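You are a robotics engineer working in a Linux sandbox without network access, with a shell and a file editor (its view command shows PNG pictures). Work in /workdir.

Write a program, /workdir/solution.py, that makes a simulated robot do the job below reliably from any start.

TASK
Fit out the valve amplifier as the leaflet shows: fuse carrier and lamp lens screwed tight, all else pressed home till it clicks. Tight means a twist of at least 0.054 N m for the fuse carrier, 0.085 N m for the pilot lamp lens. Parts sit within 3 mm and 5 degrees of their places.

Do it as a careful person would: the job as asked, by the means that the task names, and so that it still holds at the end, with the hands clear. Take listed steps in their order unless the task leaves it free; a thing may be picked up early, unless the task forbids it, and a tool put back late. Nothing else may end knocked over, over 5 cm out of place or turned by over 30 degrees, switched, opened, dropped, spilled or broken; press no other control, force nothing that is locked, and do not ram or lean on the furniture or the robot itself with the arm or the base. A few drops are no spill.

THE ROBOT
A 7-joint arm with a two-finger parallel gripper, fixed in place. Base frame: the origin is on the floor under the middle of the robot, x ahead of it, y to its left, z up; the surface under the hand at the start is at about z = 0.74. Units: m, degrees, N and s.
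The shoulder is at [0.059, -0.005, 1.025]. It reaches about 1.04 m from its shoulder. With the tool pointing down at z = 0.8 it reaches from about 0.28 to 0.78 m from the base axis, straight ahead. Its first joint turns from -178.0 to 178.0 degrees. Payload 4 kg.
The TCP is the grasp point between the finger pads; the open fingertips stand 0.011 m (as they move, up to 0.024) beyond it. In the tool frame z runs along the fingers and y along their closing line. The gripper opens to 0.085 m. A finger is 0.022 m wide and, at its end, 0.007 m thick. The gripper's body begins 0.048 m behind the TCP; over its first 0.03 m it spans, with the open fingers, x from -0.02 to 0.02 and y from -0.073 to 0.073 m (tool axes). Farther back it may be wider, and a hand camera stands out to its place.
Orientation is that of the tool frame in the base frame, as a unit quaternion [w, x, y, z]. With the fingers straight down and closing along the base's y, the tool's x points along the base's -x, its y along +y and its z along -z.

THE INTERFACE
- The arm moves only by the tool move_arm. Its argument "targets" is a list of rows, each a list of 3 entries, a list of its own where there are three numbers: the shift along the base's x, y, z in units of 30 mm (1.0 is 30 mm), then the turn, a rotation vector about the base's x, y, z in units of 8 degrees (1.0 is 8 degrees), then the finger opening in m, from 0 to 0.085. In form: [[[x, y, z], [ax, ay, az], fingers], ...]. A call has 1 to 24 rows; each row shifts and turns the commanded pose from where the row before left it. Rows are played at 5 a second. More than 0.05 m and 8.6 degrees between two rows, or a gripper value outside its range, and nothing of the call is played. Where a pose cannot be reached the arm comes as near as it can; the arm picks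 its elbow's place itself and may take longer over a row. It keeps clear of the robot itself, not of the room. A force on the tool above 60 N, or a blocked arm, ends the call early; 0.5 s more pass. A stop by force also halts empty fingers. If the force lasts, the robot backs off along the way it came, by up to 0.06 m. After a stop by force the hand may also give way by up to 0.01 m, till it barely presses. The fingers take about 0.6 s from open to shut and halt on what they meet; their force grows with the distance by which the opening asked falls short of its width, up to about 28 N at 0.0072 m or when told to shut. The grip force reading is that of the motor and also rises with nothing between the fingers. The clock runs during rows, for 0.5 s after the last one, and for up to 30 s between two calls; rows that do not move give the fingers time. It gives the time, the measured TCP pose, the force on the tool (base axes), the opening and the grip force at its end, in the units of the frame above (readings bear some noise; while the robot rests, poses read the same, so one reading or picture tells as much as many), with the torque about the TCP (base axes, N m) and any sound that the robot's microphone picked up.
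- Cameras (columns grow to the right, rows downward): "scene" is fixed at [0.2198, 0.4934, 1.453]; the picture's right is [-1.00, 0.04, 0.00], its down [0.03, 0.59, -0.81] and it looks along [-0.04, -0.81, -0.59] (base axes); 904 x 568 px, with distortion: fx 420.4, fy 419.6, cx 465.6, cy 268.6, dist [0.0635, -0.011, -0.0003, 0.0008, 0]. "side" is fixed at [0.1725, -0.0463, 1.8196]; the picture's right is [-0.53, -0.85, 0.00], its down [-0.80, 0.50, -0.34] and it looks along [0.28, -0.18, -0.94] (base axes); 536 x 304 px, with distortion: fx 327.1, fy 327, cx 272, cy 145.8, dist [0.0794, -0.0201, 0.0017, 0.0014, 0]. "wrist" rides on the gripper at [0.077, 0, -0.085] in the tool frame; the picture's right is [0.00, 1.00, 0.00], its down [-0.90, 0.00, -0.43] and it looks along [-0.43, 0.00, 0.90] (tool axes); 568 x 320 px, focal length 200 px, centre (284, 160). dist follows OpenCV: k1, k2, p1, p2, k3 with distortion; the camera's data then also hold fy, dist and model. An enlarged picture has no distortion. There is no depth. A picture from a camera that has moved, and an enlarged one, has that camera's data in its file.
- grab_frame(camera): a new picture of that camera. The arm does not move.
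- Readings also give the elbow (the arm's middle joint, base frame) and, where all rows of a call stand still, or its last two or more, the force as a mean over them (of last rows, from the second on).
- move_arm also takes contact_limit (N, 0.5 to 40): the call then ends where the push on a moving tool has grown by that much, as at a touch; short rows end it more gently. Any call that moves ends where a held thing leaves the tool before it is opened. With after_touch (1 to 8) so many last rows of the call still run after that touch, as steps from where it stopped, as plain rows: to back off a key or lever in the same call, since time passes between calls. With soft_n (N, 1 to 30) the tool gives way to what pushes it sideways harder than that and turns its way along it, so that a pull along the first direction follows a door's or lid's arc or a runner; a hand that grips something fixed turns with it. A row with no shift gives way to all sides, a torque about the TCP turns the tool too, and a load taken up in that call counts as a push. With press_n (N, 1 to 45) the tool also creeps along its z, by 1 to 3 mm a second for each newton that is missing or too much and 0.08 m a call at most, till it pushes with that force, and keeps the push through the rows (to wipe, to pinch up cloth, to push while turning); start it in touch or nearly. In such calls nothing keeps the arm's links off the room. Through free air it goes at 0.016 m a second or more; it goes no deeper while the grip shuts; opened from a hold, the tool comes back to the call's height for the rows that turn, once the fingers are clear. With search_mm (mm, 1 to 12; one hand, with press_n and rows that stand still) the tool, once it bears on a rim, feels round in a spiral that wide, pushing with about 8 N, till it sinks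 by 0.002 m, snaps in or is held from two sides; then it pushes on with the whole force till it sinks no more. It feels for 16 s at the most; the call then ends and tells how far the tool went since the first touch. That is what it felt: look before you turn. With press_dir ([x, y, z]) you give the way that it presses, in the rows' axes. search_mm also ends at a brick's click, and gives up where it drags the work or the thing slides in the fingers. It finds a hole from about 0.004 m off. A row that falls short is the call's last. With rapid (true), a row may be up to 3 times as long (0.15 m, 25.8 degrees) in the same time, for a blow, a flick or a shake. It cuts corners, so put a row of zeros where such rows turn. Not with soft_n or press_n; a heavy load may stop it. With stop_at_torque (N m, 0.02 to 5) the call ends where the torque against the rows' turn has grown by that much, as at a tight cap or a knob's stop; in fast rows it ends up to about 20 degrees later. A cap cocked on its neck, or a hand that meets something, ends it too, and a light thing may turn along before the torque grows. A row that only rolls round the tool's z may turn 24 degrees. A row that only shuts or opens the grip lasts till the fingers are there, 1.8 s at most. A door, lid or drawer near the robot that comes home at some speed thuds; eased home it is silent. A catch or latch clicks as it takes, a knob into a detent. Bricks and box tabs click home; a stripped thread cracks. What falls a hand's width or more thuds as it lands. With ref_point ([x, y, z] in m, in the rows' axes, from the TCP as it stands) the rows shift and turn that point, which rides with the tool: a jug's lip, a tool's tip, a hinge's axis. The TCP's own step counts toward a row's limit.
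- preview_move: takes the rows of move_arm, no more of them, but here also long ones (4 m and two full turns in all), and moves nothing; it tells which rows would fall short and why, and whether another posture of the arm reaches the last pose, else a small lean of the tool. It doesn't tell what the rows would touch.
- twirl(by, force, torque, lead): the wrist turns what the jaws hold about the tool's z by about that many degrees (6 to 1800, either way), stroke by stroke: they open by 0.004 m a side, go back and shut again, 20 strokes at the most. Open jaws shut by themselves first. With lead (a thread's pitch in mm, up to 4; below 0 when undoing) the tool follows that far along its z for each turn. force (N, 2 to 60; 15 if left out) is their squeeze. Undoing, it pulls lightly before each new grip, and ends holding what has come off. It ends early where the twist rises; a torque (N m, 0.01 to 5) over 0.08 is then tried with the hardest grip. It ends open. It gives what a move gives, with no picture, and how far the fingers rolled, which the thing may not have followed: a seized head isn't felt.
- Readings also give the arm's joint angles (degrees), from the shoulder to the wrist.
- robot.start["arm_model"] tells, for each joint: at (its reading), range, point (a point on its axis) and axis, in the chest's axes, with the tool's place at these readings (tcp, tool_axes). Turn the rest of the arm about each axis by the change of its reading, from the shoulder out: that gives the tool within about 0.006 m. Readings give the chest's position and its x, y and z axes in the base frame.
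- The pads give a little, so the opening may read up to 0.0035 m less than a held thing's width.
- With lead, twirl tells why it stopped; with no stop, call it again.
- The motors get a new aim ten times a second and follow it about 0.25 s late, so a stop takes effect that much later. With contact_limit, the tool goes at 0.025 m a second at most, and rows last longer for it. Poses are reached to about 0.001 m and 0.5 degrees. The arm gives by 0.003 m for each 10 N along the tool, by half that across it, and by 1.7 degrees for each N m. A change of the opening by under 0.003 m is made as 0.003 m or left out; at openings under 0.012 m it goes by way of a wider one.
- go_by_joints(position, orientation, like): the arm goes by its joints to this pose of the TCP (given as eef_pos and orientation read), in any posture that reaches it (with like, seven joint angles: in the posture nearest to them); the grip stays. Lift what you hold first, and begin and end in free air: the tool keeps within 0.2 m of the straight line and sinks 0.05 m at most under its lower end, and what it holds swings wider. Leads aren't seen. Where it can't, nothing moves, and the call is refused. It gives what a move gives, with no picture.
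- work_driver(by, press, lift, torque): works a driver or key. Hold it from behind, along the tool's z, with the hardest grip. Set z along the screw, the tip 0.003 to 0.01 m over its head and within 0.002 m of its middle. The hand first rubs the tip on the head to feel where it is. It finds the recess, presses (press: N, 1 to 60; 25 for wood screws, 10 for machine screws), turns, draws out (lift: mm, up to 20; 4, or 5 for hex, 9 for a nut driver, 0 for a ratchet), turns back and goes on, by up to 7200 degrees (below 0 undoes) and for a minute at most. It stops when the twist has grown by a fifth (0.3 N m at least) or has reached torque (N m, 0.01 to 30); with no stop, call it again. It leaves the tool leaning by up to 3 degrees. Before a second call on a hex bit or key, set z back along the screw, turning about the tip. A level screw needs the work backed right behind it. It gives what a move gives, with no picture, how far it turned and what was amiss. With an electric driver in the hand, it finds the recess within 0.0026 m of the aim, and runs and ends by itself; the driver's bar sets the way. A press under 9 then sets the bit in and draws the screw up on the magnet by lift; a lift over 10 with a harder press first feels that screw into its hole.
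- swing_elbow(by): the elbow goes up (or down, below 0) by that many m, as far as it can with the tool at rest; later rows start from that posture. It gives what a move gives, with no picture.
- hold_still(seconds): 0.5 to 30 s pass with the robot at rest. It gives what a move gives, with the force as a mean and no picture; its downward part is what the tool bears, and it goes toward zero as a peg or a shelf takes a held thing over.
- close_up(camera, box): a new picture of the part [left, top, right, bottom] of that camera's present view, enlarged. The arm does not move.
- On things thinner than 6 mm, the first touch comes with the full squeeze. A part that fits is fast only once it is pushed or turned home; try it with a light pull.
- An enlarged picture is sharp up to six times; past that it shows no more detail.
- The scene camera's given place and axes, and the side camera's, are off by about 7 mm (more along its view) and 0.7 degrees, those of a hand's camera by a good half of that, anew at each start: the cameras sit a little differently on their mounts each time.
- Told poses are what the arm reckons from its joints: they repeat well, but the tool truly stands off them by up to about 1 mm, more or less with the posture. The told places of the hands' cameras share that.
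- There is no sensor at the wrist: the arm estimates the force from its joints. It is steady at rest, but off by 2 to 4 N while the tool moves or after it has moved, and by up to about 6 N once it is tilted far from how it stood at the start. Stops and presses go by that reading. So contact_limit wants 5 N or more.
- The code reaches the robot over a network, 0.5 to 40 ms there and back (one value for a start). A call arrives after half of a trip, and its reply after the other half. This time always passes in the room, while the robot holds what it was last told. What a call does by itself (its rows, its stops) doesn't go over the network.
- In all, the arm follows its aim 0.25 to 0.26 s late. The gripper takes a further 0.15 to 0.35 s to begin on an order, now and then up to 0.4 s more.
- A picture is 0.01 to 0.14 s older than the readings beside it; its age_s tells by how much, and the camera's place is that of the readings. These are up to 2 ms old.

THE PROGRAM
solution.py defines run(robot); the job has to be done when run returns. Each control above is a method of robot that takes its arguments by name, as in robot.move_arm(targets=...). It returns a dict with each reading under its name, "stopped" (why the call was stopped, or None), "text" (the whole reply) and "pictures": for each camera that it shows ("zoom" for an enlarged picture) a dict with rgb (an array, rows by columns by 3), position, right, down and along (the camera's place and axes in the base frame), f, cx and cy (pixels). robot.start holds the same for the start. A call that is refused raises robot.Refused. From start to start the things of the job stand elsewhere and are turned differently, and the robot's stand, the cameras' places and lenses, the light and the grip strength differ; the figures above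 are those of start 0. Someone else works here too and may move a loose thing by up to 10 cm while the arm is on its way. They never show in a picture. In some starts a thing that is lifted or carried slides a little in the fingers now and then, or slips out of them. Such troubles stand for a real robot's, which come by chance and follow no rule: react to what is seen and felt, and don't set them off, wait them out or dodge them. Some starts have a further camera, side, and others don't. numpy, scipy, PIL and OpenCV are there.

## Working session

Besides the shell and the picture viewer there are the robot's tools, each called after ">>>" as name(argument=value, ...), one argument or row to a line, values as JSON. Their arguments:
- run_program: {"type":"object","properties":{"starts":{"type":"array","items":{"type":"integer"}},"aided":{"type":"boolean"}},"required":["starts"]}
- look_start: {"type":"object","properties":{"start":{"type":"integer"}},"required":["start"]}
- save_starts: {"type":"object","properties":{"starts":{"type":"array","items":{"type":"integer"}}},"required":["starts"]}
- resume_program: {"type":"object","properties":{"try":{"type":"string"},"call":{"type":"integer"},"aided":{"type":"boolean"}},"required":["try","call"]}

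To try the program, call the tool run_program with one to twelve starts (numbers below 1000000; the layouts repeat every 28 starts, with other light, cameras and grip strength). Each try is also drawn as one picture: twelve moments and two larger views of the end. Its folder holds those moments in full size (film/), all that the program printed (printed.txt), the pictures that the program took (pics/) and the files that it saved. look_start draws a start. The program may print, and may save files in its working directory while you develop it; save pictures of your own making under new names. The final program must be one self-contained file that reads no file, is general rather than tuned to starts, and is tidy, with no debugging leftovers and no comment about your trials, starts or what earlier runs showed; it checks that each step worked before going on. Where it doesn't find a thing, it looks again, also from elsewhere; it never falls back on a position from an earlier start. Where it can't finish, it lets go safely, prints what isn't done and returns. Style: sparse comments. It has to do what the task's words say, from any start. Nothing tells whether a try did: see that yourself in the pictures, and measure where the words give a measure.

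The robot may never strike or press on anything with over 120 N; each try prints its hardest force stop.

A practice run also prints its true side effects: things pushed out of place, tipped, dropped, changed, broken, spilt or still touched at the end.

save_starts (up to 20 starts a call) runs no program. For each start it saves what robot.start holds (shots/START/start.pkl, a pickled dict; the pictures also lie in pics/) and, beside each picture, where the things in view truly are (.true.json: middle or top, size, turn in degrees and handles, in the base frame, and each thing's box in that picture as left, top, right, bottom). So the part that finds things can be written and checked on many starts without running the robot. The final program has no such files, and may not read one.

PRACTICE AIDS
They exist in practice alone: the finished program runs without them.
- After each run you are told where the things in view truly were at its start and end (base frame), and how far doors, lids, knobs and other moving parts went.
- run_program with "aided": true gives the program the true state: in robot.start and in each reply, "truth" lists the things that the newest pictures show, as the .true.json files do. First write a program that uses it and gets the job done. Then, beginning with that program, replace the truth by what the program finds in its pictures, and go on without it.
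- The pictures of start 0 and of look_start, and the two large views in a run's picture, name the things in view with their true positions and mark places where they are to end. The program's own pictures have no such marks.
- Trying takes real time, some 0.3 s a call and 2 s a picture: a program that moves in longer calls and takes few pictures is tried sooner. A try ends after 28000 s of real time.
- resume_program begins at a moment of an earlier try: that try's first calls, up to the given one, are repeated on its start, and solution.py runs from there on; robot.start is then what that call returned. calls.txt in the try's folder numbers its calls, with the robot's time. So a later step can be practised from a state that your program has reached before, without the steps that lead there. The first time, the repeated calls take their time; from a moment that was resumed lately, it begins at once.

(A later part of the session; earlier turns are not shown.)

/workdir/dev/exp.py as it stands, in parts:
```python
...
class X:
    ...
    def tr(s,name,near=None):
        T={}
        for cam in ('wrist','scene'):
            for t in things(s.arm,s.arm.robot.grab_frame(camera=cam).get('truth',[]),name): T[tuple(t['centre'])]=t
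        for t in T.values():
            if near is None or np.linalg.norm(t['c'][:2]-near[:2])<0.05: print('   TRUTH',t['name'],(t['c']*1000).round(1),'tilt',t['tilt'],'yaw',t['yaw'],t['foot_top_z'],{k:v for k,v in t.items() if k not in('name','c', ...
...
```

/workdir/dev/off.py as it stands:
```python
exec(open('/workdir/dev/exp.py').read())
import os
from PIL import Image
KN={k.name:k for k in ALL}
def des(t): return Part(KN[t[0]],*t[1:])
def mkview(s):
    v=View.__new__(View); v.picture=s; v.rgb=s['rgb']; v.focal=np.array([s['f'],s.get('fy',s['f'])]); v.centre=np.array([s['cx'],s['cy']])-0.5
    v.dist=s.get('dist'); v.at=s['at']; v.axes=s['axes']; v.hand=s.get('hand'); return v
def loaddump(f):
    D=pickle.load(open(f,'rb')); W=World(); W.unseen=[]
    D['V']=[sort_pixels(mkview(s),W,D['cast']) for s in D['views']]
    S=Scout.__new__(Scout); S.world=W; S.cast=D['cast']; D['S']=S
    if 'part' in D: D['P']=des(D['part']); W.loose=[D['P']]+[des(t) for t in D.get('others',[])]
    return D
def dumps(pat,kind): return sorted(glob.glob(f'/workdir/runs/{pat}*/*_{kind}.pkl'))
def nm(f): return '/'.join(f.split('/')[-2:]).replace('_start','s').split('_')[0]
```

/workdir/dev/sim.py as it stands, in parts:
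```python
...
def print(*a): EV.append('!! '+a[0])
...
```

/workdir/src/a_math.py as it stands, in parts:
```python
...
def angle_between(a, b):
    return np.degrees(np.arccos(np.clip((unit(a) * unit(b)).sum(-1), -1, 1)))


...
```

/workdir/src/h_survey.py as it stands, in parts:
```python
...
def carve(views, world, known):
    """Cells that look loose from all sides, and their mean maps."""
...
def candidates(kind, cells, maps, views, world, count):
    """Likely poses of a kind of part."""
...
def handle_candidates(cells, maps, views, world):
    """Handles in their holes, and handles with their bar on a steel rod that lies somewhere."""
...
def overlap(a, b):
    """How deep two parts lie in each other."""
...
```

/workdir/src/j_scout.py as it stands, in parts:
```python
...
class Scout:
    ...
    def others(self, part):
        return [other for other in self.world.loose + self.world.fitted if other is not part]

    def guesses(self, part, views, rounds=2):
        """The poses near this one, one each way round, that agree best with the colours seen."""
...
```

```bash
cd /workdir && sed -n 245,300p runs/018_start1/log.txt | cut -c1-190; echo; sed -n 632,665p runs/018_start32/log.txt | grep -v "^    c" | cut -c1-190
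```

```text
    c253 t552 swing_elbow  {'by': 0.15} p [ 287.3 -273.3  839.6] F [ 0.7  1.3 -1.7] w 33.1 J [-76, 24, -21, 131, 64, 26, 74] ['out of reach, approached as far as the arm can: row 1']
    c254 t557 move_arm 24  p [ 281.8 -287.4  856.4] F [ 1.8 -1.4  0.2] w 33.1 J [-80, 38, 2, 97, -14, 69, -18] 
    c255 t558 move_arm 5  p [ 274.7 -267.8  866.9] F [ 1.3  0.1 -0.4] w 33.1 J [-81, 39, 3, 95, -20, 72, -25] 
    c257 t562 move_arm 11  p [ 277.5 -154.3  848.1] F [ 0.3 -1.  -0.2] w 33.1 J [-67, 58, -2, 58, -3, 95, -9] 
  examine #26 black knob  [ 256.1 -192.7  750. ] az -126 tilt  97.3 sc 0.27 err [-1.6 -0.1  0.2] tilt 97.3/98 moved [-1.1 -0.7  0. ] 13
  take tilt  75 cam+ w 19 open 30 h 16 lean  22 cost 6.7 at [ 247.  -205.1  768.4]
    c259 t566 move_arm 1  p [ 277.5 -154.3  848.2] F [ 0.4 -0.9 -0.2] w 30.4 J [-67, 58, -2, 58, -3, 95, -9] 
    c260 t572 move_arm 24  p [213.9 -87.  877.4] F [ 2.3  1.8 -1.7] w 30.4 J [-57, 27, -2, 120, -125, 1, -55] 
    c261 t574 move_arm 10  p [ 243.2 -211.1  787.2] F [ 1.5  2.8 -1.2] w 30.4 J [-34, 35, 28, 132, -126, 7, -82] 
  confirm #27 region 0.51 off [-1.2  0.7  0.4] edge 0.26 off [0.1 1.2 0. ] err [-1.6 -0.1  0.2] tilt 97.3/98
    c263 t576 move_arm 4 {'contact_limit': 8} p [ 246.7 -205.1  768.3] F [ 0.4  0.7 -1.3] w 30.4 J [-32, 40, 31, 131, -128, 12, -81] 
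    c264 t577 move_arm 1  p [ 246.8 -205.2  768.3] F [ 0.4  0.7 -1.3] w 18.9 J [-32, 40, 31, 131, -128, 12, -81] 
    c265 t578 move_arm 4  p [ 247.3 -205.3  776.4] F [ 2.3  0.8 -3.8] w 18.9 J [-33, 38, 30, 131, -126, 10, -82] 
    c266 t580 swing_elbow  {'by': 0.15} p [ 246.8 -205.2  776.3] F [ 3.   0.4 -1.6] w 18.9 J [-37, 37, 24, 131, -142, 7, -66] ['out of reach, approached as far as the arm can: row 1']
    c267 t581 swing_elbow  {'by': 0.15} p [ 246.9 -205.1  776.3] F [ 3.   0.4 -1.5] w 18.9 J [-37, 37, 24, 131, -142, 7, -66] ['out of reach, approached as far as the arm can: row 1']
    c268 t582 swing_elbow  {'by': 0.15} p [ 246.9 -205.3  776.3] F [ 3.   0.4 -1.6] w 18.9 J [-37, 37, 24, 131, -142, 7, -66] ['out of reach, approached as far as the arm can: row 1']
PRINT black knob, dial 4: no way to the seat of the black knob
    c269 t582 move_arm 2  p [ 246.9 -205.1  776.3] F [ 2.9  0.4 -1.5] w 18.9 J [-37, 37, 24, 131, -142, 7, -66] 
  put_down
    c270 t584 swing_elbow  {'by': 0.15} p [ 246.9 -205.2  776.3] F [ 3.   0.4 -1.5] w 18.9 J [-37, 37, 24, 131, -142, 7, -66] ['out of reach, approached as far as the arm can: row 1']
    c271 t585 swing_elbow  {'by': 0.15} p [ 246.9 -205.2  776.3] F [ 2.9  0.4 -1.5] w 18.9 J [-37, 37, 24, 131, -142, 7, -66] ['out of reach, approached as far as the arm can: row 1']
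    c272 t586 swing_elbow  {'by': 0.15} p [ 246.9 -205.3  776.3] F [ 2.9  0.4 -1.5] w 18.9 J [-37, 37, 24, 131, -142, 7, -66] ['out of reach, approached as far as the arm can: row 1']
    c273 t587 swing_elbow  {'by': 0.15} p [ 246.9 -205.1  776.3] F [ 2.8  0.4 -1.5] w 18.9 J [-37, 37, 24, 131, -142, 7, -66] ['out of reach, approached as far as the arm can: row 1']
    c274 t588 swing_elbow  {'by': 0.15} p [ 246.9 -205.2  776.3] F [ 2.8  0.4 -1.5] w 18.9 J [-37, 37, 24, 131, -142, 7, -66] ['out of reach, approached as far as the arm can: row 1']
    c275 t588 swing_elbow  {'by': 0.15} p [ 246.9 -205.2  776.3] F [ 2.8  0.4 -1.4] w 18.9 J [-37, 37, 24, 131, -142, 7, -66] ['out of reach, approached as far as the arm can: row 1']
    c276 t589 swing_elbow  {'by': 0.15} p [ 246.9 -205.3  776.3] F [ 2.9  0.4 -1.4] w 18.9 J [-37, 37, 24, 131, -142, 7, -66] ['out of reach, approached as far as the arm can: row 1']
    c277 t590 swing_elbow  {'by': 0.15} p [ 246.9 -205.1  776.3] F [ 2.8  0.4 -1.5] w 18.9 J [-37, 37, 24, 131, -142, 7, -66] ['out of reach, approached as far as the arm can: row 1']
    c278 t591 swing_elbow  {'by': 0.15} p [ 246.9 -205.2  776.3] F [ 2.8  0.4 -1.4] w 18.9 J [-37, 37, 24, 131, -142, 7, -66] ['out of reach, approached as far as the arm can: row 1']
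    c279 t592 swing_elbow  {'by': 0.15} p [ 246.9 -205.2  776.3] F [ 2.8  0.4 -1.4] w 18.9 J [-37, 37, 24, 131, -142, 7, -66] ['out of reach, approached as far as the arm can: row 1']
    c280 t593 swing_elbow  {'by': 0.15} p [ 246.9 -205.2  776.3] F [ 2.8  0.4 -1.5] w 18.9 J [-37, 37, 24, 131, -142, 7, -66] ['out of reach, approached as far as the arm can: row 1']
    c281 t594 swing_elbow  {'by': 0.15} p [ 246.9 -205.1  776.3] F [ 2.8  0.4 -1.5] w 18.9 J [-37, 37, 24, 131, -142, 7, -66] ['out of reach, approached as far as the arm can: row 1']
    c282 t594 swing_elbow  {'by': 0.15} p [ 246.9 -205.2  776.3] F [ 2.8  0.4 -1.5] w 18.9 J [-37, 37, 24, 131, -142, 7, -66] ['out of reach, approached as far as the arm can: row 1']
    c283 t596 move_arm 5 {'contact_limit': 6} p [ 246.7 -205.   768.1] F [ 0.9  1.2 -0.9] w 18.9 J [-36, 39, 26, 131, -143, 9, -66] ["stopped in row 5: the force on the tool changed by as mu
    c284 t597 move_arm 2  p [ 247.  -205.1  768.1] F [ 1.3  1.6 -1.4] w 18.9 J [-36, 39, 26, 131, -143, 9, -66] 
    c285 t598 move_arm 1  p [ 246.9 -205.2  768.1] F [ 1.4  1.6 -1.8] w 32.8 J [-36, 39, 26, 131, -143, 9, -66] 
    c286 t599 move_arm 2  p [ 247.  -205.1  768.2] F [ 1.4  1.6 -1.8] w 32.8 J [-36, 39, 26, 131, -143, 9, -66] 
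    c287 t600 move_arm 4  p [ 243.  -211.1  786.6] F [ 1.8  1.3 -1.5] w 32.8 J [-36, 35, 24, 132, -142, 6, -66] 
  put at black knob  [ 255.9 -192.4  749.9] az -126 tilt  97.5 sc 0.27
    c288 t601 swing_elbow  {'by': 0.15} p [ 243.  -211.1  786.6] F [ 1.8  1.5 -1.5] w 32.8 J [-36, 35, 24, 132, -142, 6, -66] ['out of reach, approached as far as the arm can: row 1']
    c289 t607 move_arm 24  p [ 166.8 -236.1  810. ] F [ 1.6  1.7 -1.3] w 32.8 J [-17, 35, 54, 136, -89, 35, 46] 
    c290 t612 move_arm 24  p [ 286.  -273.5  839.2] F [ 1.6  1.6 -2.7] w 32.8 J [-29, 26, 39, 133, -13, 12, 150] 
    c291 t613 move_arm 1  p [ 286.  -273.3  839.1] F [ 1.8  1.9 -2.6] w 32.8 J [-29, 26, 39, 133, -13, 12, 150] 
    c293 t614 swing_elbow  {'by': 0.15} p [ 286.1 -273.3  839.2] F [ 2.1  1.2 -2.4] w 32.8 J [-35, 24, 31, 132, 8, 12, 130] ['out of reach, approached as far as the arm can: row 1']
    c294 t618 move_arm 17  p [ 371.4 -225.1  799.9] F [ 1.3 -0.9  1.8] w 32.8 J [-95, 55, 4, 83, -35, 74, 148] 
    c296 t623 move_arm 20  p [ 265.8 -150.   848.3] F [ 0.4 -0.  -0.9] w 32.8 J [-45, 62, 41, 58, -27, 100, 21] 
  examine #28 black knob  [ 255.4 -190.7  750.2] az -128 tilt  99.0 sc 0.22 err [-1.5  1.2  0.4] tilt 99.0/98 moved [-0.5  1.7  0.3] 2
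  take tilt  75 cam+ w 19 open 30 h 16 lean  24 cost 6.6 at [ 245.6 -203.2  768.1]
    c298 t627 move_arm 1  p [ 265.8 -150.   848.4] F [ 0.6  0.  -1. ] w 30.0 J [-45, 62, 41, 58, -27, 100, 21] 
    c299 t628 swing_elbow  {'by': 0.15} p [ 265.9 -149.9  848.6] F [-0.2  0.1 -1.2] w 30.0 J [-55, 58, 16, 57, -10, 96, 9] ['out of reach, approached as far as the arm can: row 1']
    c300 t634 move_arm 24  p [171.5 -27.  892.9] F [3.2 1.6 0.7] w 30.0 J [-45, 31, 15, 113, -94, 20, -68] 
    c301 t638 move_arm 13  p [ 240.7 -209.9  785.7] F [ 1.9  0.9 -0.3] w 30.0 J [-58, 34, -7, 132, -65, -18, -144] 
  confirm #29 region 0.51 off [0. 0. 0.] edge 0.23 off [-0.1  0.4  0. ] err [-1.5  1.2  0.4] tilt 99.0/98
    c303 t639 move_arm 4 {'contact_limit': 8} p [ 245.8 -202.9  768. ] F [ 0.6  0.8 -1. ] w 30.0 J [-60, 38, -9, 131, -61, -19, -146] 
    c304 t641 move_arm 1  p [ 245.9 -203.1  768.3] F [ 0.7  0.7 -1.4] w 18.9 J [-60, 38, -9, 131, -61, -19, -146] 
    c305 t642 move_arm 4  p [ 245.7 -203.1  776.3] F [ 1.8  1.1 -3.9] w 18.9 J [-59, 36, -7, 131, -64, -17, -144] 
    c306 t648 move_arm 24  p [ 116.9 -113.5  901.1] F [ 2.6  3.3 -2. ] w 18.9 J [-21, 41, -12, 122, -85, -66, -5] 

  done #70 err [-1.2 -0.5  0.2] tilt 0.0/0
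== seat 16 power valve right 6V6 call 637 sim 1337 real 1598
  examine #71 power valve [-202.8  -70.2  768.9] az  -86 tilt  91.7 sc 0.21 err [-1.7 -1.3  0.6] tilt 91.7/92 moved [ 3.   0.5 -0.3] 3
  clear_way
PRINT power valve, right 6V6: the power valve is out of the hand's reach
  examine #72 power valve [-202.9  -70.8  769. ] az  -87 tilt  90.6 sc 0.21 err [-1.8 -1.9  0.6] tilt 90.6/92 moved [-0.1 -0.6  0. ] 1
  take tilt  75 cam+ w 29 open 84 h 68 lean  22 cost 5.8 at [-219.4  -99.8  787.6]
  confirm #73 region 0.38 off [ 1.4 -0.   0.7] edge 0.19 off [ 1.1 -0.6  0. ] err [-1.8 -1.9  0.6] tilt 90.6/92
  put_down
```

```bash
cd /workdir && sed -n 690,709p runs/018_start33/log.txt | cut -c1-230; echo ...; sed -n 770,792p runs/018_start33/log.txt | cut -c1-230; sed -n 792,1100p runs/018_start33/log.txt | grep -v "^    c" | cut -c1-170
```

```text
  done #74 err [-2.3  1.7 -0. ] tilt 0.0/1
== seat 16 power valve right 6V6 call 701 sim 1446 real 1617
    c702 t1450 move_arm 15  p [-121.6 -223.6  846. ] F [-0.8 -0.3  0.6] w 43.6 J [-28, 38, 5, 97, -23, 59, -44] 
    c704 t1455 move_arm 15  p [-233.4 -238.   872.6] F [0.1 1.  1.5] w 43.6 J [-16, 25, 0, 123, -70, 16, -84] 
    c706 t1461 move_arm 24  p [-246.3 -246.6  846.3] F [ 0.4 -0.   1. ] w 43.6 J [-7, 49, -9, 72, 10, 78, 8] 
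    c707 t1462 move_arm 4  p [-241.6 -240.8  848.3] F [-0.2 -0.9  1.3] w 43.6 J [-6, 50, -9, 70, 12, 80, 10] 
  examine #75 power valve [-189.2 -174.3  754.8] az    6 tilt  91.2 sc 0.16 err [-2.2 -0.   0.2] tilt 91.2/92 moved [ 0.  -1.3 -1. ] 3
  take tilt  45 cam+ w 32 open 48 h 18 lean  48 cost 5.2 at [-195.2 -179.9  773.3]
    c709 t1471 move_arm 1  p [-241.6 -240.8  848.4] F [-0.4 -0.9  1.2] w 47.6 J [-6, 50, -9, 71, 12, 80, 10] 
    c710 t1476 move_arm 24  p [-176.  -182.9  789.1] F [ 0.7 -0.7  1.1] w 47.6 J [-57, 52, -21, 115, -79, 32, -4] 
    c711 t1477 move_arm 1  p [-176.1 -182.9  789.3] F [ 0.6 -0.7  1. ] w 47.6 J [-57, 52, -21, 115, -79, 32, -4] 
  confirm #76 region 0.32 off [-5.5  0.3 -0.7] edge 0.26 off [-0.8 -0.1  0. ] err [-2.2 -0.   0.2] tilt 91.2/92
    c713 t1480 move_arm 5 {'contact_limit': 8} p [-195.4 -180.2  773.8] F [0.3 0.4 0.7] w 47.6 J [-55, 55, -22, 114, -83, 29, -1] 
    c714 t1482 move_arm 1  p [-195.1 -180.2  773.7] F [0.2 0.6 0.8] w 32.0 J [-55, 55, -22, 114, -83, 29, -1] 
    c715 t1483 move_arm 4  p [-195.1 -180.1  781. ] F [0.6 1.8 0.7] w 32.0 J [-55, 54, -22, 114, -82, 30, -2] 
    c716 t1485 swing_elbow  {'by': 0.15} p [-195.2 -180.1  781.1] F [0.2 1.6 1. ] w 32.0 J [-43, 51, -6, 114, -88, 42, 0] ['out of reach, approached as far as the arm can: row 1']
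    c717 t1486 move_arm 24  p [-194.7 -180.2  839.7] F [-0.1  1.5  1.4] w 0.0 J [-42, 42, -5, 115, -81, 44, -12] ['stopped in row 4: the held thing left the tool; the commanded pose is now the measured one']
PRINT power valve, right 6V6: the power valve slipped out
  survey
    c718 t1492 move_arm 24  p [ 89.6 -89.2 903.2] F [ 0.6 -1.   0.9] w 0.0 J [-49, 32, -1, 90, -2, 50, 65] 
...
    c795 t1660 move_arm 1  p [111.8 -25.5 852.8] F [1.1 1.9 1.5] w 43.6 J [-64, 39, -18, 121, -8, -25, 19] 
    c796 t1662 move_arm 2  p [112.  -25.5 852.8] F [0.3 2.  2.1] w 43.6 J [-64, 39, -18, 121, -8, -25, 19] 
    c797 t1663 move_arm 5  p [111.7 -50.7 875.7] F [-1.   1.7  1.1] w 43.6 J [-66, 34, -19, 125, -8, -24, 18] 
  done #81 err [-2.8  0.5 -0. ] tilt 0.0/1
== seat 17 handle left grommets call 798 sim 1663 real 1807
    c799 t1669 move_arm 21  p [302.  -45.5 883.1] F [-0.   0.2  1.2] w 43.6 J [-71, 67, 3, 26, -13, 104, -33] 
    c801 t1674 move_arm 21  p [ 249.1 -102.9  840. ] F [0.3 0.6 1.3] w 43.6 J [-90, 38, -22, 122, 28, -14, 2] 
    c803 t1677 swing_elbow  {'by': 0.15} p [ 249.2 -102.9  840.1] F [0.5 0.8 2. ] w 43.6 J [-83, 36, -13, 122, 43, -17, -15] ['out of reach, approached as far as the arm can: row 1']
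    c804 t1682 move_arm 23  p [208.9  19.1 892.8] F [-0.5 -0.4  0.3] w 43.6 J [-53, 57, -25, 56, 52, 81, 69] 
  examine #82 handle      [250.5  19.6 791.6] az -179 tilt   0.0 sc 0.23 no truth moved [ 0.5 -0.4 -0.4] 0
  take tilt   0 cam+ w 12 open 28 h 55 lean   0 cost 0.0 at [250.5  19.6 836.6]
    c806 t1686 move_arm 1  p [208.9  19.1 892.9] F [-0.5 -0.4  0.1] w 28.4 J [-53, 57, -25, 56, 52, 81, 69] 
    c807 t1687 swing_elbow  {'by': 0.15} p [208.7  19.1 892.8] F [ 0.3 -0.3  0.2] w 28.4 J [-50, 56, -18, 56, 46, 78, 71] ['out of reach, approached as far as the arm can: row 1']
    c808 t1692 move_arm 19  p [250.8  19.3 856.2] F [-0.8 -0.7  0.9] w 28.4 J [-65, 59, -14, 47, 12, 75, 10] 
  confirm #83 region 0.17 off [0. 0. 0.] edge 0.21 off [-0.1 -0.8  0. ] no truth
    c810 t1694 move_arm 4 {'contact_limit': 8} p [250.2  19.4 836.6] F [-0.1  0.   1.6] w 28.4 J [-66, 60, -15, 48, 14, 73, 9] 
    c811 t1695 move_arm 1  p [250.2  19.6 836.9] F [-0.2 -0.   1.7] w 12.0 J [-66, 60, -15, 48, 14, 73, 9] 
    c812 t1697 move_arm 5  p [250.9  19.8 852.3] F [-0.7 -0.3 -0.1] w 12.0 J [-66, 59, -15, 47, 14, 75, 10] 
    c813 t1700 move_arm 24  p [ 249.    20.2 1002. ] F [0.1 0.4 0.6] w 0.0 J [-63, 58, -14, 22, 12, 101, 12] ['heard: thud', 'stopped in row 8: the held thing left the tool; the commanded pose is now the measured one']
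PRINT handle, left grommets: the handle slipped out
  survey
    c814 t1704 move_arm 21  p [271.  -21.3 980.5] F [-0.3  0.2  1. ] w 0.0 J [-66, 36, -24, 79, 47, 58, 100] 
    c816 t1706 swing_elbow  {'by': 0.15} p [271.  -21.3 980.6] F [-0.8  0.5  1. ] w 0.0 J [-60, 35, -14, 80, 41, 55, 104] ['out of reach, approached as far as the arm can: row 1']
  survey #84 found 1/2
       handle      [278.   28.5 773.9] az   14 tilt  87.9 sc 0.28
  survey
  survey #85 found 1/2
       handle      [278.1  27.9 775.3] az   12 tilt  90.3 sc 0.39
  examine #86 handle      [278.5  27.7 774. ] az   13 tilt  90.4 sc 0.21 no truth moved [ 0.4 -0.2 -1.3] 0
  take tilt  90 cam+ w 12 open 23 h 62 lean  40 cost 6.1 at [310.4  16.4 795.2]
  confirm #87 region 0.17 off [ 0.4  0.1 -5.2] edge 0.15 off [-1.1 -0.2  0. ] no truth
  hover [-187.7  -16.6  858.5] lean 90 az 130
  held #88 | before no truth |
  done #89 no truth
== seat 18 handle right grommets call 943 sim 1986 real 2057
  survey
  survey #90 found 1/1
       handle      [-186.5  -41.3  795.7] az -111 tilt  77.8 sc 0.18
  examine #91 LOST handle      [-186.5  -41.3  795.7] az -111 tilt  77.8 sc 0.18 no truth
PRINT handle, right grommets: a handle is not where it was
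  survey
  survey #92 found 1/1
       handle      [-186.3  -41.5  794.4] az -113 tilt  74.9 sc 0.25
  examine #93 handle      [-186.7  -41.6  793.7] az -111 tilt  75.3 sc 0.27 no truth moved [-0.4 -0.1 -0.7] 2
  take tilt  48 cam+ w 12 open 28 h 60 lean  27 cost 2.0 at [-200.3  -76.1  819.7]
  confirm #94 region 0.16 off [ 0.4 -0.  -0. ] edge 0.29 off [-0.1  0.2  0. ] no truth
  hover [180.4  -7.4 872.9] lean 48 az 76
  held #95 | before no truth |
  done #96 no truth
END sim 2283 real 2237 calls 1080 cpu 201 wait {'go_by_joints': 4, 'hold_still': 2, 'grab_frame': 2, 'move_arm': 1370, 'close_up': 224, 'swing_elbow': 91, 'twirl': 176}
```

```bash
cd /workdir && cat > dev/t31.py <<'E'
exec(open('/workdir/dev/off.py').read())
import re
k,n=int(sys.argv[2]),int(sys.argv[3])
for f in dumps(sys.argv[1],'examine')[k::n]:
    D=loaddump(f); S,P,V=D['S'],D['P'],D['V']; tr=D.get('truth'); W=S.world
    if len(sys.argv)>4 and not re.search(sys.argv[4],P.kind.name): continue
    g=max(S.guesses(P,V),key=lambda g:g.score); t0=time.time(); oth=S.others(P)
    cells,maps=carve(V,W,[o for o in oth if (P.kind,o.kind) not in ((LENS,BULB),(SHIELD,SMALL))])
    C=handle_candidates(cells,maps,V,W) if P.kind is HANDLE else candidates(P.kind,cells,maps,V,W,1)
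    C=[c for c in C if all(overlap(c,o)<0.005 for o in oth if (P.kind,o.kind) not in ((LENS,BULB),(SHIELD,SMALL)))]
    c=max(C,key=lambda c:c.score,default=None)
    s=f"{nm(f):10s} {P.kind.name[:11]:11s} reg {g.score:.2f} t{angle_between(g.axis,UP):.0f} "
    if c: s+=f"wide {c.score:.2f} d {c.score-g.score:.2f} t{angle_between(c.axis,UP):.0f} far {np.linalg.norm(c.middle-g.middle)*1e3:.0f} ang {angle_between(c.axis,g.axis):.0f} "
    if tr: s+=f"true t{tr['tilt']} e {np.linalg.norm(g.middle-tr['c'])*1e3:.0f}" + (f" {np.linalg.norm(c.middle-tr['c'])*1e3:.0f}" if c else '')
    print(s,f'{time.time()-t0:.1f}s',flush=True)
E
(timeout 560 python3 dev/t31.py 018 0 2 > tmp/wa.txt &  timeout 560 python3 dev/t31.py 018 1 2 > tmp/wb.txt; wait); cat tmp/w[ab].txt | wc -l; ls runs/018*/*examine.pkl | wc -l;  cat tmp/w[ab].txt | sort | awk '{for(i=1;i<=NF;i++) if($i=="d" && $(i+1)>0.025) print}'
```

```text
263
263
018s2/010  fuse carrie reg -0.81 t76 wide 0.00 d 0.81 t0 far 373 ang 76  0.2s
018s28/010 fuse carrie reg 0.13 t79 wide 0.25 d 0.12 t178 far 20 ang 103 true t111 e 252 263 0.4s
018s31/051 valve shiel reg 0.13 t7 wide 0.18 d 0.05 t74 far 92 ang 80 true t6 e 3 94 0.7s
018s33/057 valve shiel reg -0.70 t92 wide 0.36 d 1.06 t89 far 76 ang 53  0.4s
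018s33/091 handle      reg -0.09 t74 wide 0.00 d 0.09 t0 far 441 ang 74  0.8s
018s41/006 fuse carrie reg 0.27 t107 wide 0.65 d 0.38 t88 far 8 ang 26 true t90 e 6 2 0.4s
018s41/013 fuse carrie reg -0.82 t79 wide 0.00 d 0.82 t0 far 728 ang 79  0.2s
018s41/025 fuse carrie reg 0.12 t79 wide 0.21 d 0.09 t179 far 18 ang 101 true t180 e 519 509 0.7s
018s41/032 fuse carrie reg -0.00 t89 wide 0.19 d 0.19 t85 far 68 ang 101 true t180 e 186 187 0.5s
018s41/035 fuse carrie reg -0.02 t6 wide 0.08 d 0.11 t80 far 60 ang 82  0.5s
018s41/037 fuse carrie reg -0.04 t13 wide 0.12 d 0.16 t88 far 75 ang 99  0.5s
018s41/057 black knob  reg 0.58 t102 wide 0.77 d 0.18 t2 far 1 ang 101 true t0 e 1 1 0.4s
018s41/058 black knob  reg 0.59 t102 wide 0.78 d 0.19 t1 far 1 ang 103 true t0 e 1 1 0.4s
018s41/060 black knob  reg 0.59 t102 wide 0.78 d 0.18 t0 far 1 ang 102 true t0 e 1 1 0.6s
018s41/062 black knob  reg 0.58 t101 wide 0.79 d 0.21 t0 far 1 ang 101 true t0 e 1 1 0.4s
018s41/065 black knob  reg 0.63 t179 wide 0.65 d 0.03 t179 far 1 ang 1 true t180 e 2 1 0.8s
018s9/006  fuse carrie reg -0.20 t83 wide 0.59 d 0.79 t86 far 17 ang 51  0.5s
```

```bash
cd /workdir && sed -n 452,500p runs/018_start31/log.txt | cut -c1-200 | sed 's/ J \[[^]]*\]//'; echo; sed -n 585,630p runs/018_start35/log.txt | cut -c1-260| sed 's/ J \[[^]]*\]//'
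```

```text
    c456 t970 move_arm 2  p [-122.8  -26.7  873.6] F [ 0.6 -1.7 10.1] w 27.3 
    c457 t971 move_arm 2  p [-122.5  -26.9  873.5] F [-1.  -1.3 12.4] w 27.3 
    c458 t972 move_arm 2  p [-122.5  -27.1  873.6] F [-2.3 -2.1 15.2] w 27.3 
    c459 t973 move_arm 2  p [-122.3  -27.1  873.6] F [-3. -2. 18.] w 27.3 
    c460 t975 move_arm 2  p [-122.2  -27.1  873.6] F [-4.8 -0.7 19.4] w 27.3 
    c461 t976 move_arm 2  p [-122.   -27.2  873.5] F [-5.6 -3.5 22.4] w 27.3 
    c462 t977 move_arm 2  p [-122.   -27.2  873.4] F [-5.7 -2.5 24.7] w 27.3 
    c463 t978 move_arm 2  p [-121.9  -27.2  873.3] F [-6.2 -1.7 25.7] w 27.3 
    c464 t980 move_arm 2  p [-122.   -27.3  873.1] F [-5.8 -2.8 28.2] w 27.3 
    c465 t981 move_arm 2  p [-121.7  -27.1  872.4] F [-6.3 -0.5 28.4] w 27.3 
    c466 t982 move_arm 2  p [-118.1  -29.8  861.9] F [-3.  -2.6 19.3] w 27.3 
    c467 t983 move_arm 2  p [-118.1  -29.7  861.9] F [-2.2 -6.2 22.5] w 27.3 
    c468 t984 move_arm 2  p [-118.1  -29.8  861.8] F [-1.6 -6.3 24.5] w 27.3 
    c469 t986 move_arm 2  p [-118.1  -29.8  861.6] F [-1.4 -7.4 27.2] w 27.3 
    c470 t987 move_arm 2  p [-118.8  -30.2  849.7] F [-4.   2.1 12.2] w 27.3 
    c471 t989 move_arm 4  p [-119.   -30.   849.5] F [0.7 4.4 1.1] w 27.3 
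    c472 t991 move_arm 1  p [-119.1  -30.   849.5] F [-1.5  0.7  1.1] w 41.1 
    c473 t992 move_arm 2  p [-119.1  -29.9  849.6] F [-1.9  0.2  0.4] w 41.1 
    c474 t994 move_arm 5  p [-119.9  -56.7  873.2] F [-1.1  1.3  0. ] w 41.1 
    c475 t999 move_arm 23  p [-75.7 -16.7 929. ] F [-1.2 -0.7  0.1] w 41.1 
    c477 t1001 swing_elbow  {'by': 0.15} p [-75.6 -16.6 929.2] F [ 0.9 -0.7 -1.5] w 41.1 ['out of reach, approached as far as the arm can: row 1']
    c478 t1006 move_arm 19  p [-141.5 -152.   866.5] F [-1.7  1.4  1.2] w 41.1 
    c480 t1008 swing_elbow  {'by': 0.15} p [-141.6 -151.9  866.7] F [1.6 0.6 1.3] w 41.1 ['out of reach, approached as far as the arm can: row 1']
    c481 t1014 move_arm 24  p [-187.4   43.3  917.2] F [0.6 0.4 2.2] w 41.1 
    c482 t1015 move_arm 2  p [-187.4   43.3  917.5] F [0.5 0.2 2.1] w 41.1 
  examine #51 valve shiel [-117.5  -14.7  842.7] az  -78 tilt   5.9 sc 0.37 err [2.3 1.9 0.7] tilt 5.9/6 moved [ 1.6  0.6 14.5] 4
PRINT (press_on)
    c484 t1023 move_arm 5  p [-187.7   43.2  937.4] F [0.3 2.  0.1] w 41.1 
    c485 t1024 move_arm 1  p [-187.7   43.2  937.3] F [0.2 1.9 0.1] w 0.0 
    c486 t1026 swing_elbow  {'by': 0.15} p [-187.7   43.1  937.3] F [0.5 0.9 0.9] w 0.0 ['out of reach, approached as far as the arm can: row 1']
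    c487 t1031 move_arm 17  p [-116.8  -13.1  916.8] F [0.5 1.4 0.1] w 0.0 
  hover [-116.8  -13.2  888.2] lean 4 az 135
    c488 t1033 move_arm 7 {'contact_limit': 6} p [-116.1  -12.6  890.4] F [1.2 0.1 3.2] w 0.0 
    c489 t1034 move_arm 2  p [-116.   -12.8  890.3] F [1.1 0.4 4.4] w 0.0 
    c490 t1035 move_arm 2  p [-116.   -12.5  890.1] F [ 1.6 -0.1  8.1] w 0.0 
    c491 t1036 move_arm 2  p [-116.1  -13.   890. ] F [ 1.1 -1.1 10.8] w 0.0 
    c492 t1037 move_arm 2  p [-116.6  -13.6  889.5] F [ 2.  -1.1 13.8] w 0.0 
    c493 t1039 move_arm 2  p [-115.6  -14.3  889.3] F [ 3.5 -0.1 16.3] w 0.0 
    c494 t1040 move_arm 2  p [-115.4  -13.7  888.7] F [ 2.5  0.9 18. ] w 0.0 ['heard: snap']
    c495 t1041 move_arm 4  p [-114.8  -13.4  889.4] F [0.3 1.  1.1] w 0.0 
    c496 t1043 move_arm 5  p [-116.6  -12.8  918.1] F [-0.   0.8  0.3] w 0.0 
  done #52 err [1.9 1.7 0. ] tilt 0.0/0
== seat 12 valve shield ECC83 2 call 497 sim 1043 real 1358
    c498 t1046 swing_elbow  {'by': 0.15} p [-116.6  -12.9  917.8] F [-0.   0.6  3.5] w 0.0 ['out of reach, approached as far as the arm can: row 1']
    c499 t1049 move_arm 13  p [-320.4 -146.8  847.1] F [-0.4  1.8  2.3] w 0.0 
    c501 t1052 move_arm 9  p [-407.5 -286.   873. ] F [ 2.3 -0.7  1. ] w 0.0 
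    c503 t1058 move_arm 20  p [-356.7 -355.6  793. ] F [-1.2  2.1  1.3] w 0.0 
  examine #53 valve shiel [-371.3 -217.5  753.8] az   99 tilt  89.2 sc 0.28 err [ 1.9  2.6 -0.2] tilt 89.2/90 moved [-0.6 -0.1 -0.4] 1
  take tilt  60 cam+ w 28 open 39 h 48 lean  29 cost 3.2 at [-375.9 -187.9  771.9]

    c589 t1304 move_arm 2  p [  0.  -12.3 871.3] F [ 0.6 -3.   9.4] w 27.2 
    c590 t1306 move_arm 3  p [ -0.1 -12.2 871.4] F [-1.  -0.3 -0.6] w 27.2 
    c591 t1323 move_arm 4 {'press_n': 10, 'search_mm': 6} p [ -7.  -11.8 869.9] F [-1.4 -1.7  6.6] w 27.2 ['the tool went since the first touch: [-0.0049, 0.0052, -0.0016]']
    c592 t1324 move_arm 6 {'contact_limit': 6} p [ -6.8 -12.6 869.5] F [ 1.1 -0.7 -0.8] w 27.2 ["stopped in row 3: the force on the tool changed by as much as was asked; the commanded pose now lies on the row's line, as far al
    c593 t1326 move_arm 2  p [ -6.8 -12.7 869.5] F [ 1.6 -0.9  1.7] w 27.2 
    c594 t1327 move_arm 2  p [ -6.8 -12.6 869.5] F [ 0.7 -2.3  4.3] w 27.2 
    c595 t1328 move_arm 2  p [ -6.6 -12.6 869.5] F [-0.1 -2.1  6.7] w 27.2 
    c596 t1329 move_arm 2  p [ -6.5 -12.5 869.4] F [-1.6 -3.9  9.1] w 27.2 
    c597 t1330 move_arm 2  p [ -6.3 -12.6 869.5] F [-3.1 -2.5 12. ] w 27.2 
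    c598 t1331 move_arm 2  p [ -6.1 -12.6 869.4] F [-3.7 -3.5 14.7] w 27.2 
    c599 t1332 move_arm 2  p [ -5.7 -12.6 869.4] F [-5.6 -3.3 16. ] w 27.2 
    c600 t1334 move_arm 2  p [ -5.6 -12.7 869.4] F [-6.2 -2.6 18. ] w 27.2 
    c601 t1335 move_arm 2  p [ -5.4 -12.4 869.2] F [-5.8 -2.5 21. ] w 27.2 
    c602 t1336 move_arm 2  p [ -5.3 -12.4 869.1] F [-6.4 -3.6 23.6] w 27.2 
    c603 t1337 move_arm 2  p [ -4.1 -12.3 867.6] F [-5.6 -1.1 24. ] w 27.2 
    c604 t1338 move_arm 2  p [  1.2 -13.4 849. ] F [-2.3  4.8  1.3] w 27.2 
    c605 t1339 move_arm 3  p [  1.  -13.6 849.7] F [ 1.9  0.1 -0.7] w 27.2 
    c606 t1341 move_arm 1  p [ -0.7 -13.3 849.8] F [-0.2 -0.1 -1.4] w 41.3 
    c607 t1342 move_arm 2  p [ -0.5 -13.2 849.9] F [-1.4 -0.4 -1.8] w 41.3 
    c608 t1344 move_arm 5  p [ 17.4 -13.1 880. ] F [-0.5 -0.8 -0.7] w 41.3 
    c609 t1347 move_arm 11  p [ 53.7 -78.6 909.2] F [-1.1 -0.4 -0.9] w 41.3 
    c611 t1353 move_arm 24  p [   4.5 -153.6  875.4] F [ 0.7 -1.1 -0.9] w 41.3 
    c612 t1354 move_arm 4  p [   3.7 -153.6  838.8] F [-0.5 -1.3 -0.7] w 41.3 
    c614 t1358 swing_elbow  {'by': 0.15} p [   4.2 -153.   839. ] F [ 0.3 -2.   0.6] w 41.3 ['out of reach, approached as far as the arm can: row 1']
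    c615 t1364 move_arm 24  p [-139.   -15.8  922.1] F [-1.3 -1.1 -0.1] w 41.3 
    c616 t1366 move_arm 9  p [-51.5  -8.3 921.2] F [-0.4 -0.9 -0.6] w 41.3 
  examine #62 valve shiel [-15.3 -11.7 834.8] az  133 tilt   0.0 sc 0.34 err [ 0.6  1.3 -1.2] tilt 0.0/0 moved [-2.6  2.   8.2] 1
PRINT (press_on)
    c618 t1373 move_arm 5  p [-51.2  -7.8 941.2] F [-0.8 -1.1  0.3] w 41.3 
    c619 t1374 move_arm 1  p [-51.4  -7.8 941.1] F [-0.9 -1.2  0.3] w 0.0 
    c620 t1375 swing_elbow  {'by': 0.15} p [-51.4  -7.8 941.1] F [-1.  -1.3  0.2] w 0.0 ['out of reach, approached as far as the arm can: row 1']
    c621 t1379 move_arm 14  p [-13.5 -13.4 909.5] F [-0.3 -1.  -0.4] w 0.0 
  hover [-12.8 -13.2 888.2] lean 4 az 135
    c622 t1381 move_arm 6 {'contact_limit': 6} p [-12.5 -13.1 890. ] F [-0.7 -3.7  2.1] w 0.0 
    c623 t1382 move_arm 2  p [-12.6 -13.7 889.8] F [-0.4 -1.9  3.8] w 0.0 
    c624 t1383 move_arm 2  p [-12.5 -13.8 889.7] F [ 0.5 -1.8  6.5] w 0.0 
    c625 t1384 move_arm 2  p [-12.2 -13.4 889.6] F [ 0.3 -1.7  9.3] w 0.0 
    c626 t1385 move_arm 2  p [-12.1 -13.1 889.5] F [ 1.  -2.8 11.9] w 0.0 
    c627 t1386 move_arm 2  p [-11.6 -13.4 889.2] F [-0.4 -1.9 13.6] w 0.0 
    c628 t1387 move_arm 2  p [-11.5 -13.1 889.1] F [ 0.4 -1.8 15.9] w 0.0 
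    c629 t1388 move_arm 2  p [-13.  -13.9 888.5] F [ 1.2 -3.9 17.9] w 0.0 ['heard: snap']
    c630 t1390 move_arm 4  p [-12.9 -13.8 889. ] F [-0.4 -0.1  1.4] w 0.0 
    c631 t1392 move_arm 5  p [-12.7 -13.5 918.3] F [ 0.8 -0.8 -0.7] w 0.0 
  done #63 err [1.9 1.  0. ] tilt 0.0/0
== seat 14 rectifier 5Y3 call 632 sim 1392 real 1764
    c633 t1393 swing_elbow  {'by': 0.15} p [-12.3 -13.4 917.9] F [-1.6 -1.8 -0.9] w 0.0 ['out of reach, approached as far as the arm can: row 1']
```

```bash
cd /workdir && cat dev/t26.py; python3 dev/t26.py 018 "valve shield" | cut -c1-200
```

```text
import glob,re,sys
# insertion table for a kind
for d in sorted(glob.glob(f'/workdir/runs/{sys.argv[1]}*')):
    L=open(d+'/log.txt').read().split('\n'); seat=''; on=False
    for l in L:
        if l.startswith('== seat'): seat=l.split()[2]; name=l
        if not seat or sys.argv[2] not in name: continue
        if l.startswith('  take'): tk=' '.join(l.split()[1:4])
        if l.startswith('  hover'): hv=l; P=[float(x) for x in re.search(r'\[(.*?)\]',l)[1].split()]
        if l.startswith('  held'):
            on=True; s=f"{d.split('/')[-1].replace('_start','s')} s{seat} {tk} az{hv.split()[-1]} "+re.search(r'before (err.*?)\|',l+'|')[1].replace('tilt ','t') if 'before err' in l else f'{d[-8:]} s{seat} {tk}'; seq=[]; continue
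        if on and l.startswith('    c'):
            m=re.search(r'p \[(.*?)\] F \[(.*?)\] w ([\d.]+)',l)
            if not m: continue
            p=[float(x) for x in m[1].split()]; F=[float(x) for x in m[2].split()]
            if p[2]-P[2]>20 and seq or (seq and float(m[3])>w+2): on=False; print(s,' '.join(seq)); continue
            w=float(m[3]); seq.append(('S' if 'search' in l else '')+f"{p[2]-P[2]:.0f}/{F[2]:.0f}"+('*' if 'snap' in l else '')+(f"({p[0]-P[0]:.1f},{p[1]-P[1]:.1f})" if 'search' in l or 'snap' in l else ''))
018s1 s11 tilt 0 cam- az105 err [-0.7  0.7  0.2] t0.2/0  1/1 1/3 1/6 1/8 1/10 1/13 1/15 1/17 0/18*(0.6,-0.2) -0/-1
018s1 s12 tilt 30 cam- az-105 err [ 0.1  0.9 -0.5] t0.6/1  16/1 16/3 16/6 16/9 16/12 16/0 S0/6(-0.2,0.9) 0/2 0/4 0/7 0/10 0/12 0/14 -0/16 -1/18*(0.3,0.2) -1/-1
018s1 s13 tilt 45 cam+ az90 err [-0.5 -0.  -0.7] t0.2/0  16/-2 13/1 11/1 9/1 7/0 5/0 3/-0 2/-0 0/1 0/5 0/8 -0/10 -0/13 -0/15 -0/16 -0/19 -1/20*(0.3,-0.2) -1/1
018s10 s11 tilt 0 cam- az105 err [-0.2  0.8 -0.5] t0.5/1  1/-0 1/3 1/5 1/7 1/10 1/13 1/15 1/17 0/18*(0.4,-0.6) 0/-2
018s10 s12 tilt 30 cam- az-15 err [-0.4 -0.1 -1.5] t0.2/1  16/0 16/3 16/6 16/9 16/12 16/1 S0/6(-1.0,-2.0) 0/4 0/7 -0/8 -0/11 -0/14 -0/16 -2/18*(-0.3,-2.3) -2/1
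018s10 s13 tilt 60 cam+ az120 err [-0.5  0.1  1.2] t0.1/0  3/1 3/3 3/7 2/9 2/12 2/14 2/17 2/18 1/21*(0.1,-0.7) 1/1
018s2 s11 tilt 0 cam- az105 err [ 0.2  0.1 -1.1] t0.4/0  0/4 0/7 0/9 0/11 0/14 0/16 0/18 0/20 -1/20*(-0.3,-0.5) -1/-0
018s2 s12 tilt 60 cam- az0 err [-0.8 -0.2  1.4] t0.3/0  3/4 2/5 2/8 2/10 2/13 2/15 2/17 2/18 1/20*(-0.2,0.2) 1/2
018s2 s13 tilt 90 cam+ az90 err [-0.1  0.7  0.2] t0.3/1  16/4 16/4 16/7 16/10 16/11 16/14 16/1 S0/8(0.5,1.7) 0/6 -0/9 -0/11 -0/13 -0/16 -1/19 -2/20*(0.0,0.4) -2/4
018s31 s11 tilt 45 cam+ az90 err [0.1 1.3 2.4] t0.1/1  20/3 20/5 20/8 20/11 20/1 S18/9(-5.0,0.4) 18/2 18/4 18/8 18/10 18/12 18/15 18/18 18/19 18/22 18/25 18/26 17/28 17/28 6/19 6/22 6/24 6/27 -6/12 -6
018s31 s12 tilt 60 cam+ az120 err [1.3 1.4 2.6] t0.4/2  4/3 4/5 4/9 3/12 3/15 3/16 2/18 1/19*(-1.1,0.5) 1/1
018s31 s13 tilt 60 cam+ az120 err [ 0.7  0.6 -0.1] t0.2/0  16/1 16/4 16/8 16/11 16/0 S1/6(-2.8,-0.2) 1/5 0/7 0/10 0/13 0/16 -1/19*(-1.9,-0.9) -1/1
018s32 s11 tilt 30 cam- az15 err [-0.6 -0.   1.6] t0.2/0  18/-3 16/-2 14/-1 12/-2 10/-2 9/-1 6/-3 4/-1 3/-0 3/2 3/3 3/6 2/8 2/11 2/14 1/16*(1.6,0.6) 1/-3
018s32 s12 tilt 60 cam+ az120 err [-0.5  1.3  0.8] t0.4/1  18/1 18/3 17/5 17/8 17/11 17/-0 S1/7(2.4,2.1) 1/2 1/4 1/8 0/10 0/12 0/15 -0/16 -1/17*(1.6,0.7) -1/0
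018s32 s13 tilt 30 cam- az-105 err [ 0.7  1.3 -0.5] t0.3/0  15/1 15/4 15/7 15/9 15/12 15/1 S0/6(2.5,0.4) -0/5 -0/7 -1/10 -1/13 -1/16 -1/18 -2/18*(1.9,0.5) -2/0
018s33 s11 tilt 60 cam+ az90 err [-0.4 -0.5  0.4] t0.3/0  18/1 17/3 17/6 17/9 17/12 17/0 S2/6(2.6,-2.5) 1/5 1/7 1/9 1/12 1/14 0/17 0/19 -1/21*(2.1,-0.9) -1/3
018s33 s12 tilt 60 cam+ az75 err [0.4 0.4 0.8] t0.1/0  17/1 17/4 17/8 17/11 17/2 S1/7(3.1,-0.9) 1/4 1/8 1/11 1/14 0/17 -0/18*(2.4,-1.0) -0/1
018s33 s13 tilt 75 cam+ az180 err [-2.2 -0.5  1.1] t0.1/0  18/0 18/4 18/6 18/9 10/-0 7/-1 5/-0 3/-0 2/2 2/5 2/8 2/11 2/12 2/15 2/18 1/19*(0.8,-0.7) 1/0
018s34 s11 tilt 0 cam- az105 err [-0.2  0.6 -0.6] t0.4/1  16/3 16/5 16/8 16/9 16/12 16/13 16/2 S1/8(-2.4,-1.0) 1/5 1/7 1/9 1/11 0/14 0/16 0/18 -0/20*(-1.4,-1.1) -0/2
018s34 s12 tilt 75 cam+ az75 err [ 0.5  0.7 -0.3] t0.3/1  1/4 1/7 1/10 1/12 1/14 0/17 -1/18*(-0.3,-0.6) -1/0
018s34 s13 tilt 75 cam+ az120 err [-0.9  1.4 -0.2] t0.2/0  18/3 17/5 17/8 17/11 17/14 17/2 S2/8(-2.1,-0.6) 2/6 1/9 1/12 1/14 1/17 0/18 -1/19*(-1.4,-0.8) -1/5
018s35 s11 tilt 0 cam- az105 err [ 0.3  0.1 -0.9] t0.3/0  16/-0 16/2 16/5 16/7 16/10 16/12 16/0 S1/6(-2.9,-1.1) 1/3 0/5 0/8 0/10 0/12 0/14 0/17 0/19 -1/20*(-1.7,-1.6) -0/-1
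018s35 s12 tilt 30 cam- az-15 err [-0.7  0.5  0.4] t0.2/1  17/1 17/3 17/5 17/8 17/10 17/-2 S2/5(-2.9,-1.3) 2/1 1/3 1/7 1/9 1/11 1/14 1/16 1/18 -0/20*(-1.7,-1.6) -0/-1
018s35 s13 tilt 30 cam- az0 err [-0.6  0.6 -1.9] t0.1/1  15/-2 15/1 15/5 15/7 15/9 15/-1 S13/7(-6.8,0.2) 13/-1 13/2 13/4 13/7 13/9 13/12 13/15 13/16 13/18 13/21 13/24 11/24 -8/1 -7/-1
018s39 s11 tilt 30 cam- az-120 err [-0.3  0.9  2.4] t0.2/0  19/4 19/6 19/8 19/11 18/13 19/14 19/4 S4/7(-0.9,0.4) 3/4 3/7 3/10 3/12 3/15 3/17 2/18*(-0.8,-0.2) 2/2
018s39 s12 tilt 60 cam+ az90 err [-0.2  0.  -0.2] t0.1/1  17/3 16/6 16/9 16/12 16/15 16/4 S1/10(-0.9,0.1) 1/8 0/11 0/15 0/17 0/20 -1/21*(-0.7,0.3) -1/5
018s39 s13 tilt 75 cam+ az75 err [-0.2 -0.3 -1.6] t0.3/1  16/6 16/8 15/11 15/15 15/18 15/5 S-1/10(-0.9,1.5) -1/8 -1/11 -1/13 -2/16 -2/19 -2/20 -4/22*(-0.6,0.6) -4/5
018s9 s11 tilt 45 cam+ az105 err [-0.  -0.  -1.1] t0.2/0  16/0 16/2 16/6 16/9 16/-1 S0/5(2.0,-0.4) 0/6 0/8 -0/11 -0/13 -1/16*(1.5,-0.4) -1/1
018s9 s12 tilt 90 cam+ az90 err [-0.9  1.1  1.6] t0.1/0  18/1 18/3 18/6 18/8 18/11 18/0 S3/4(0.8,0.3) 2/3 2/5 2/8 2/11 2/13 2/16 1/17*(0.6,0.7) 1/-1
018s9 s13 tilt 90 cam+ az-105 err [-0.9  0.9  0.9] t0.3/1  18/-2 18/1 18/5 18/7 18/10 18/-1 S2/3(0.0,0.7) 2/1 2/4 2/7 1/10 1/13 1/15 0/17*(0.1,0.2) 0/-1
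```

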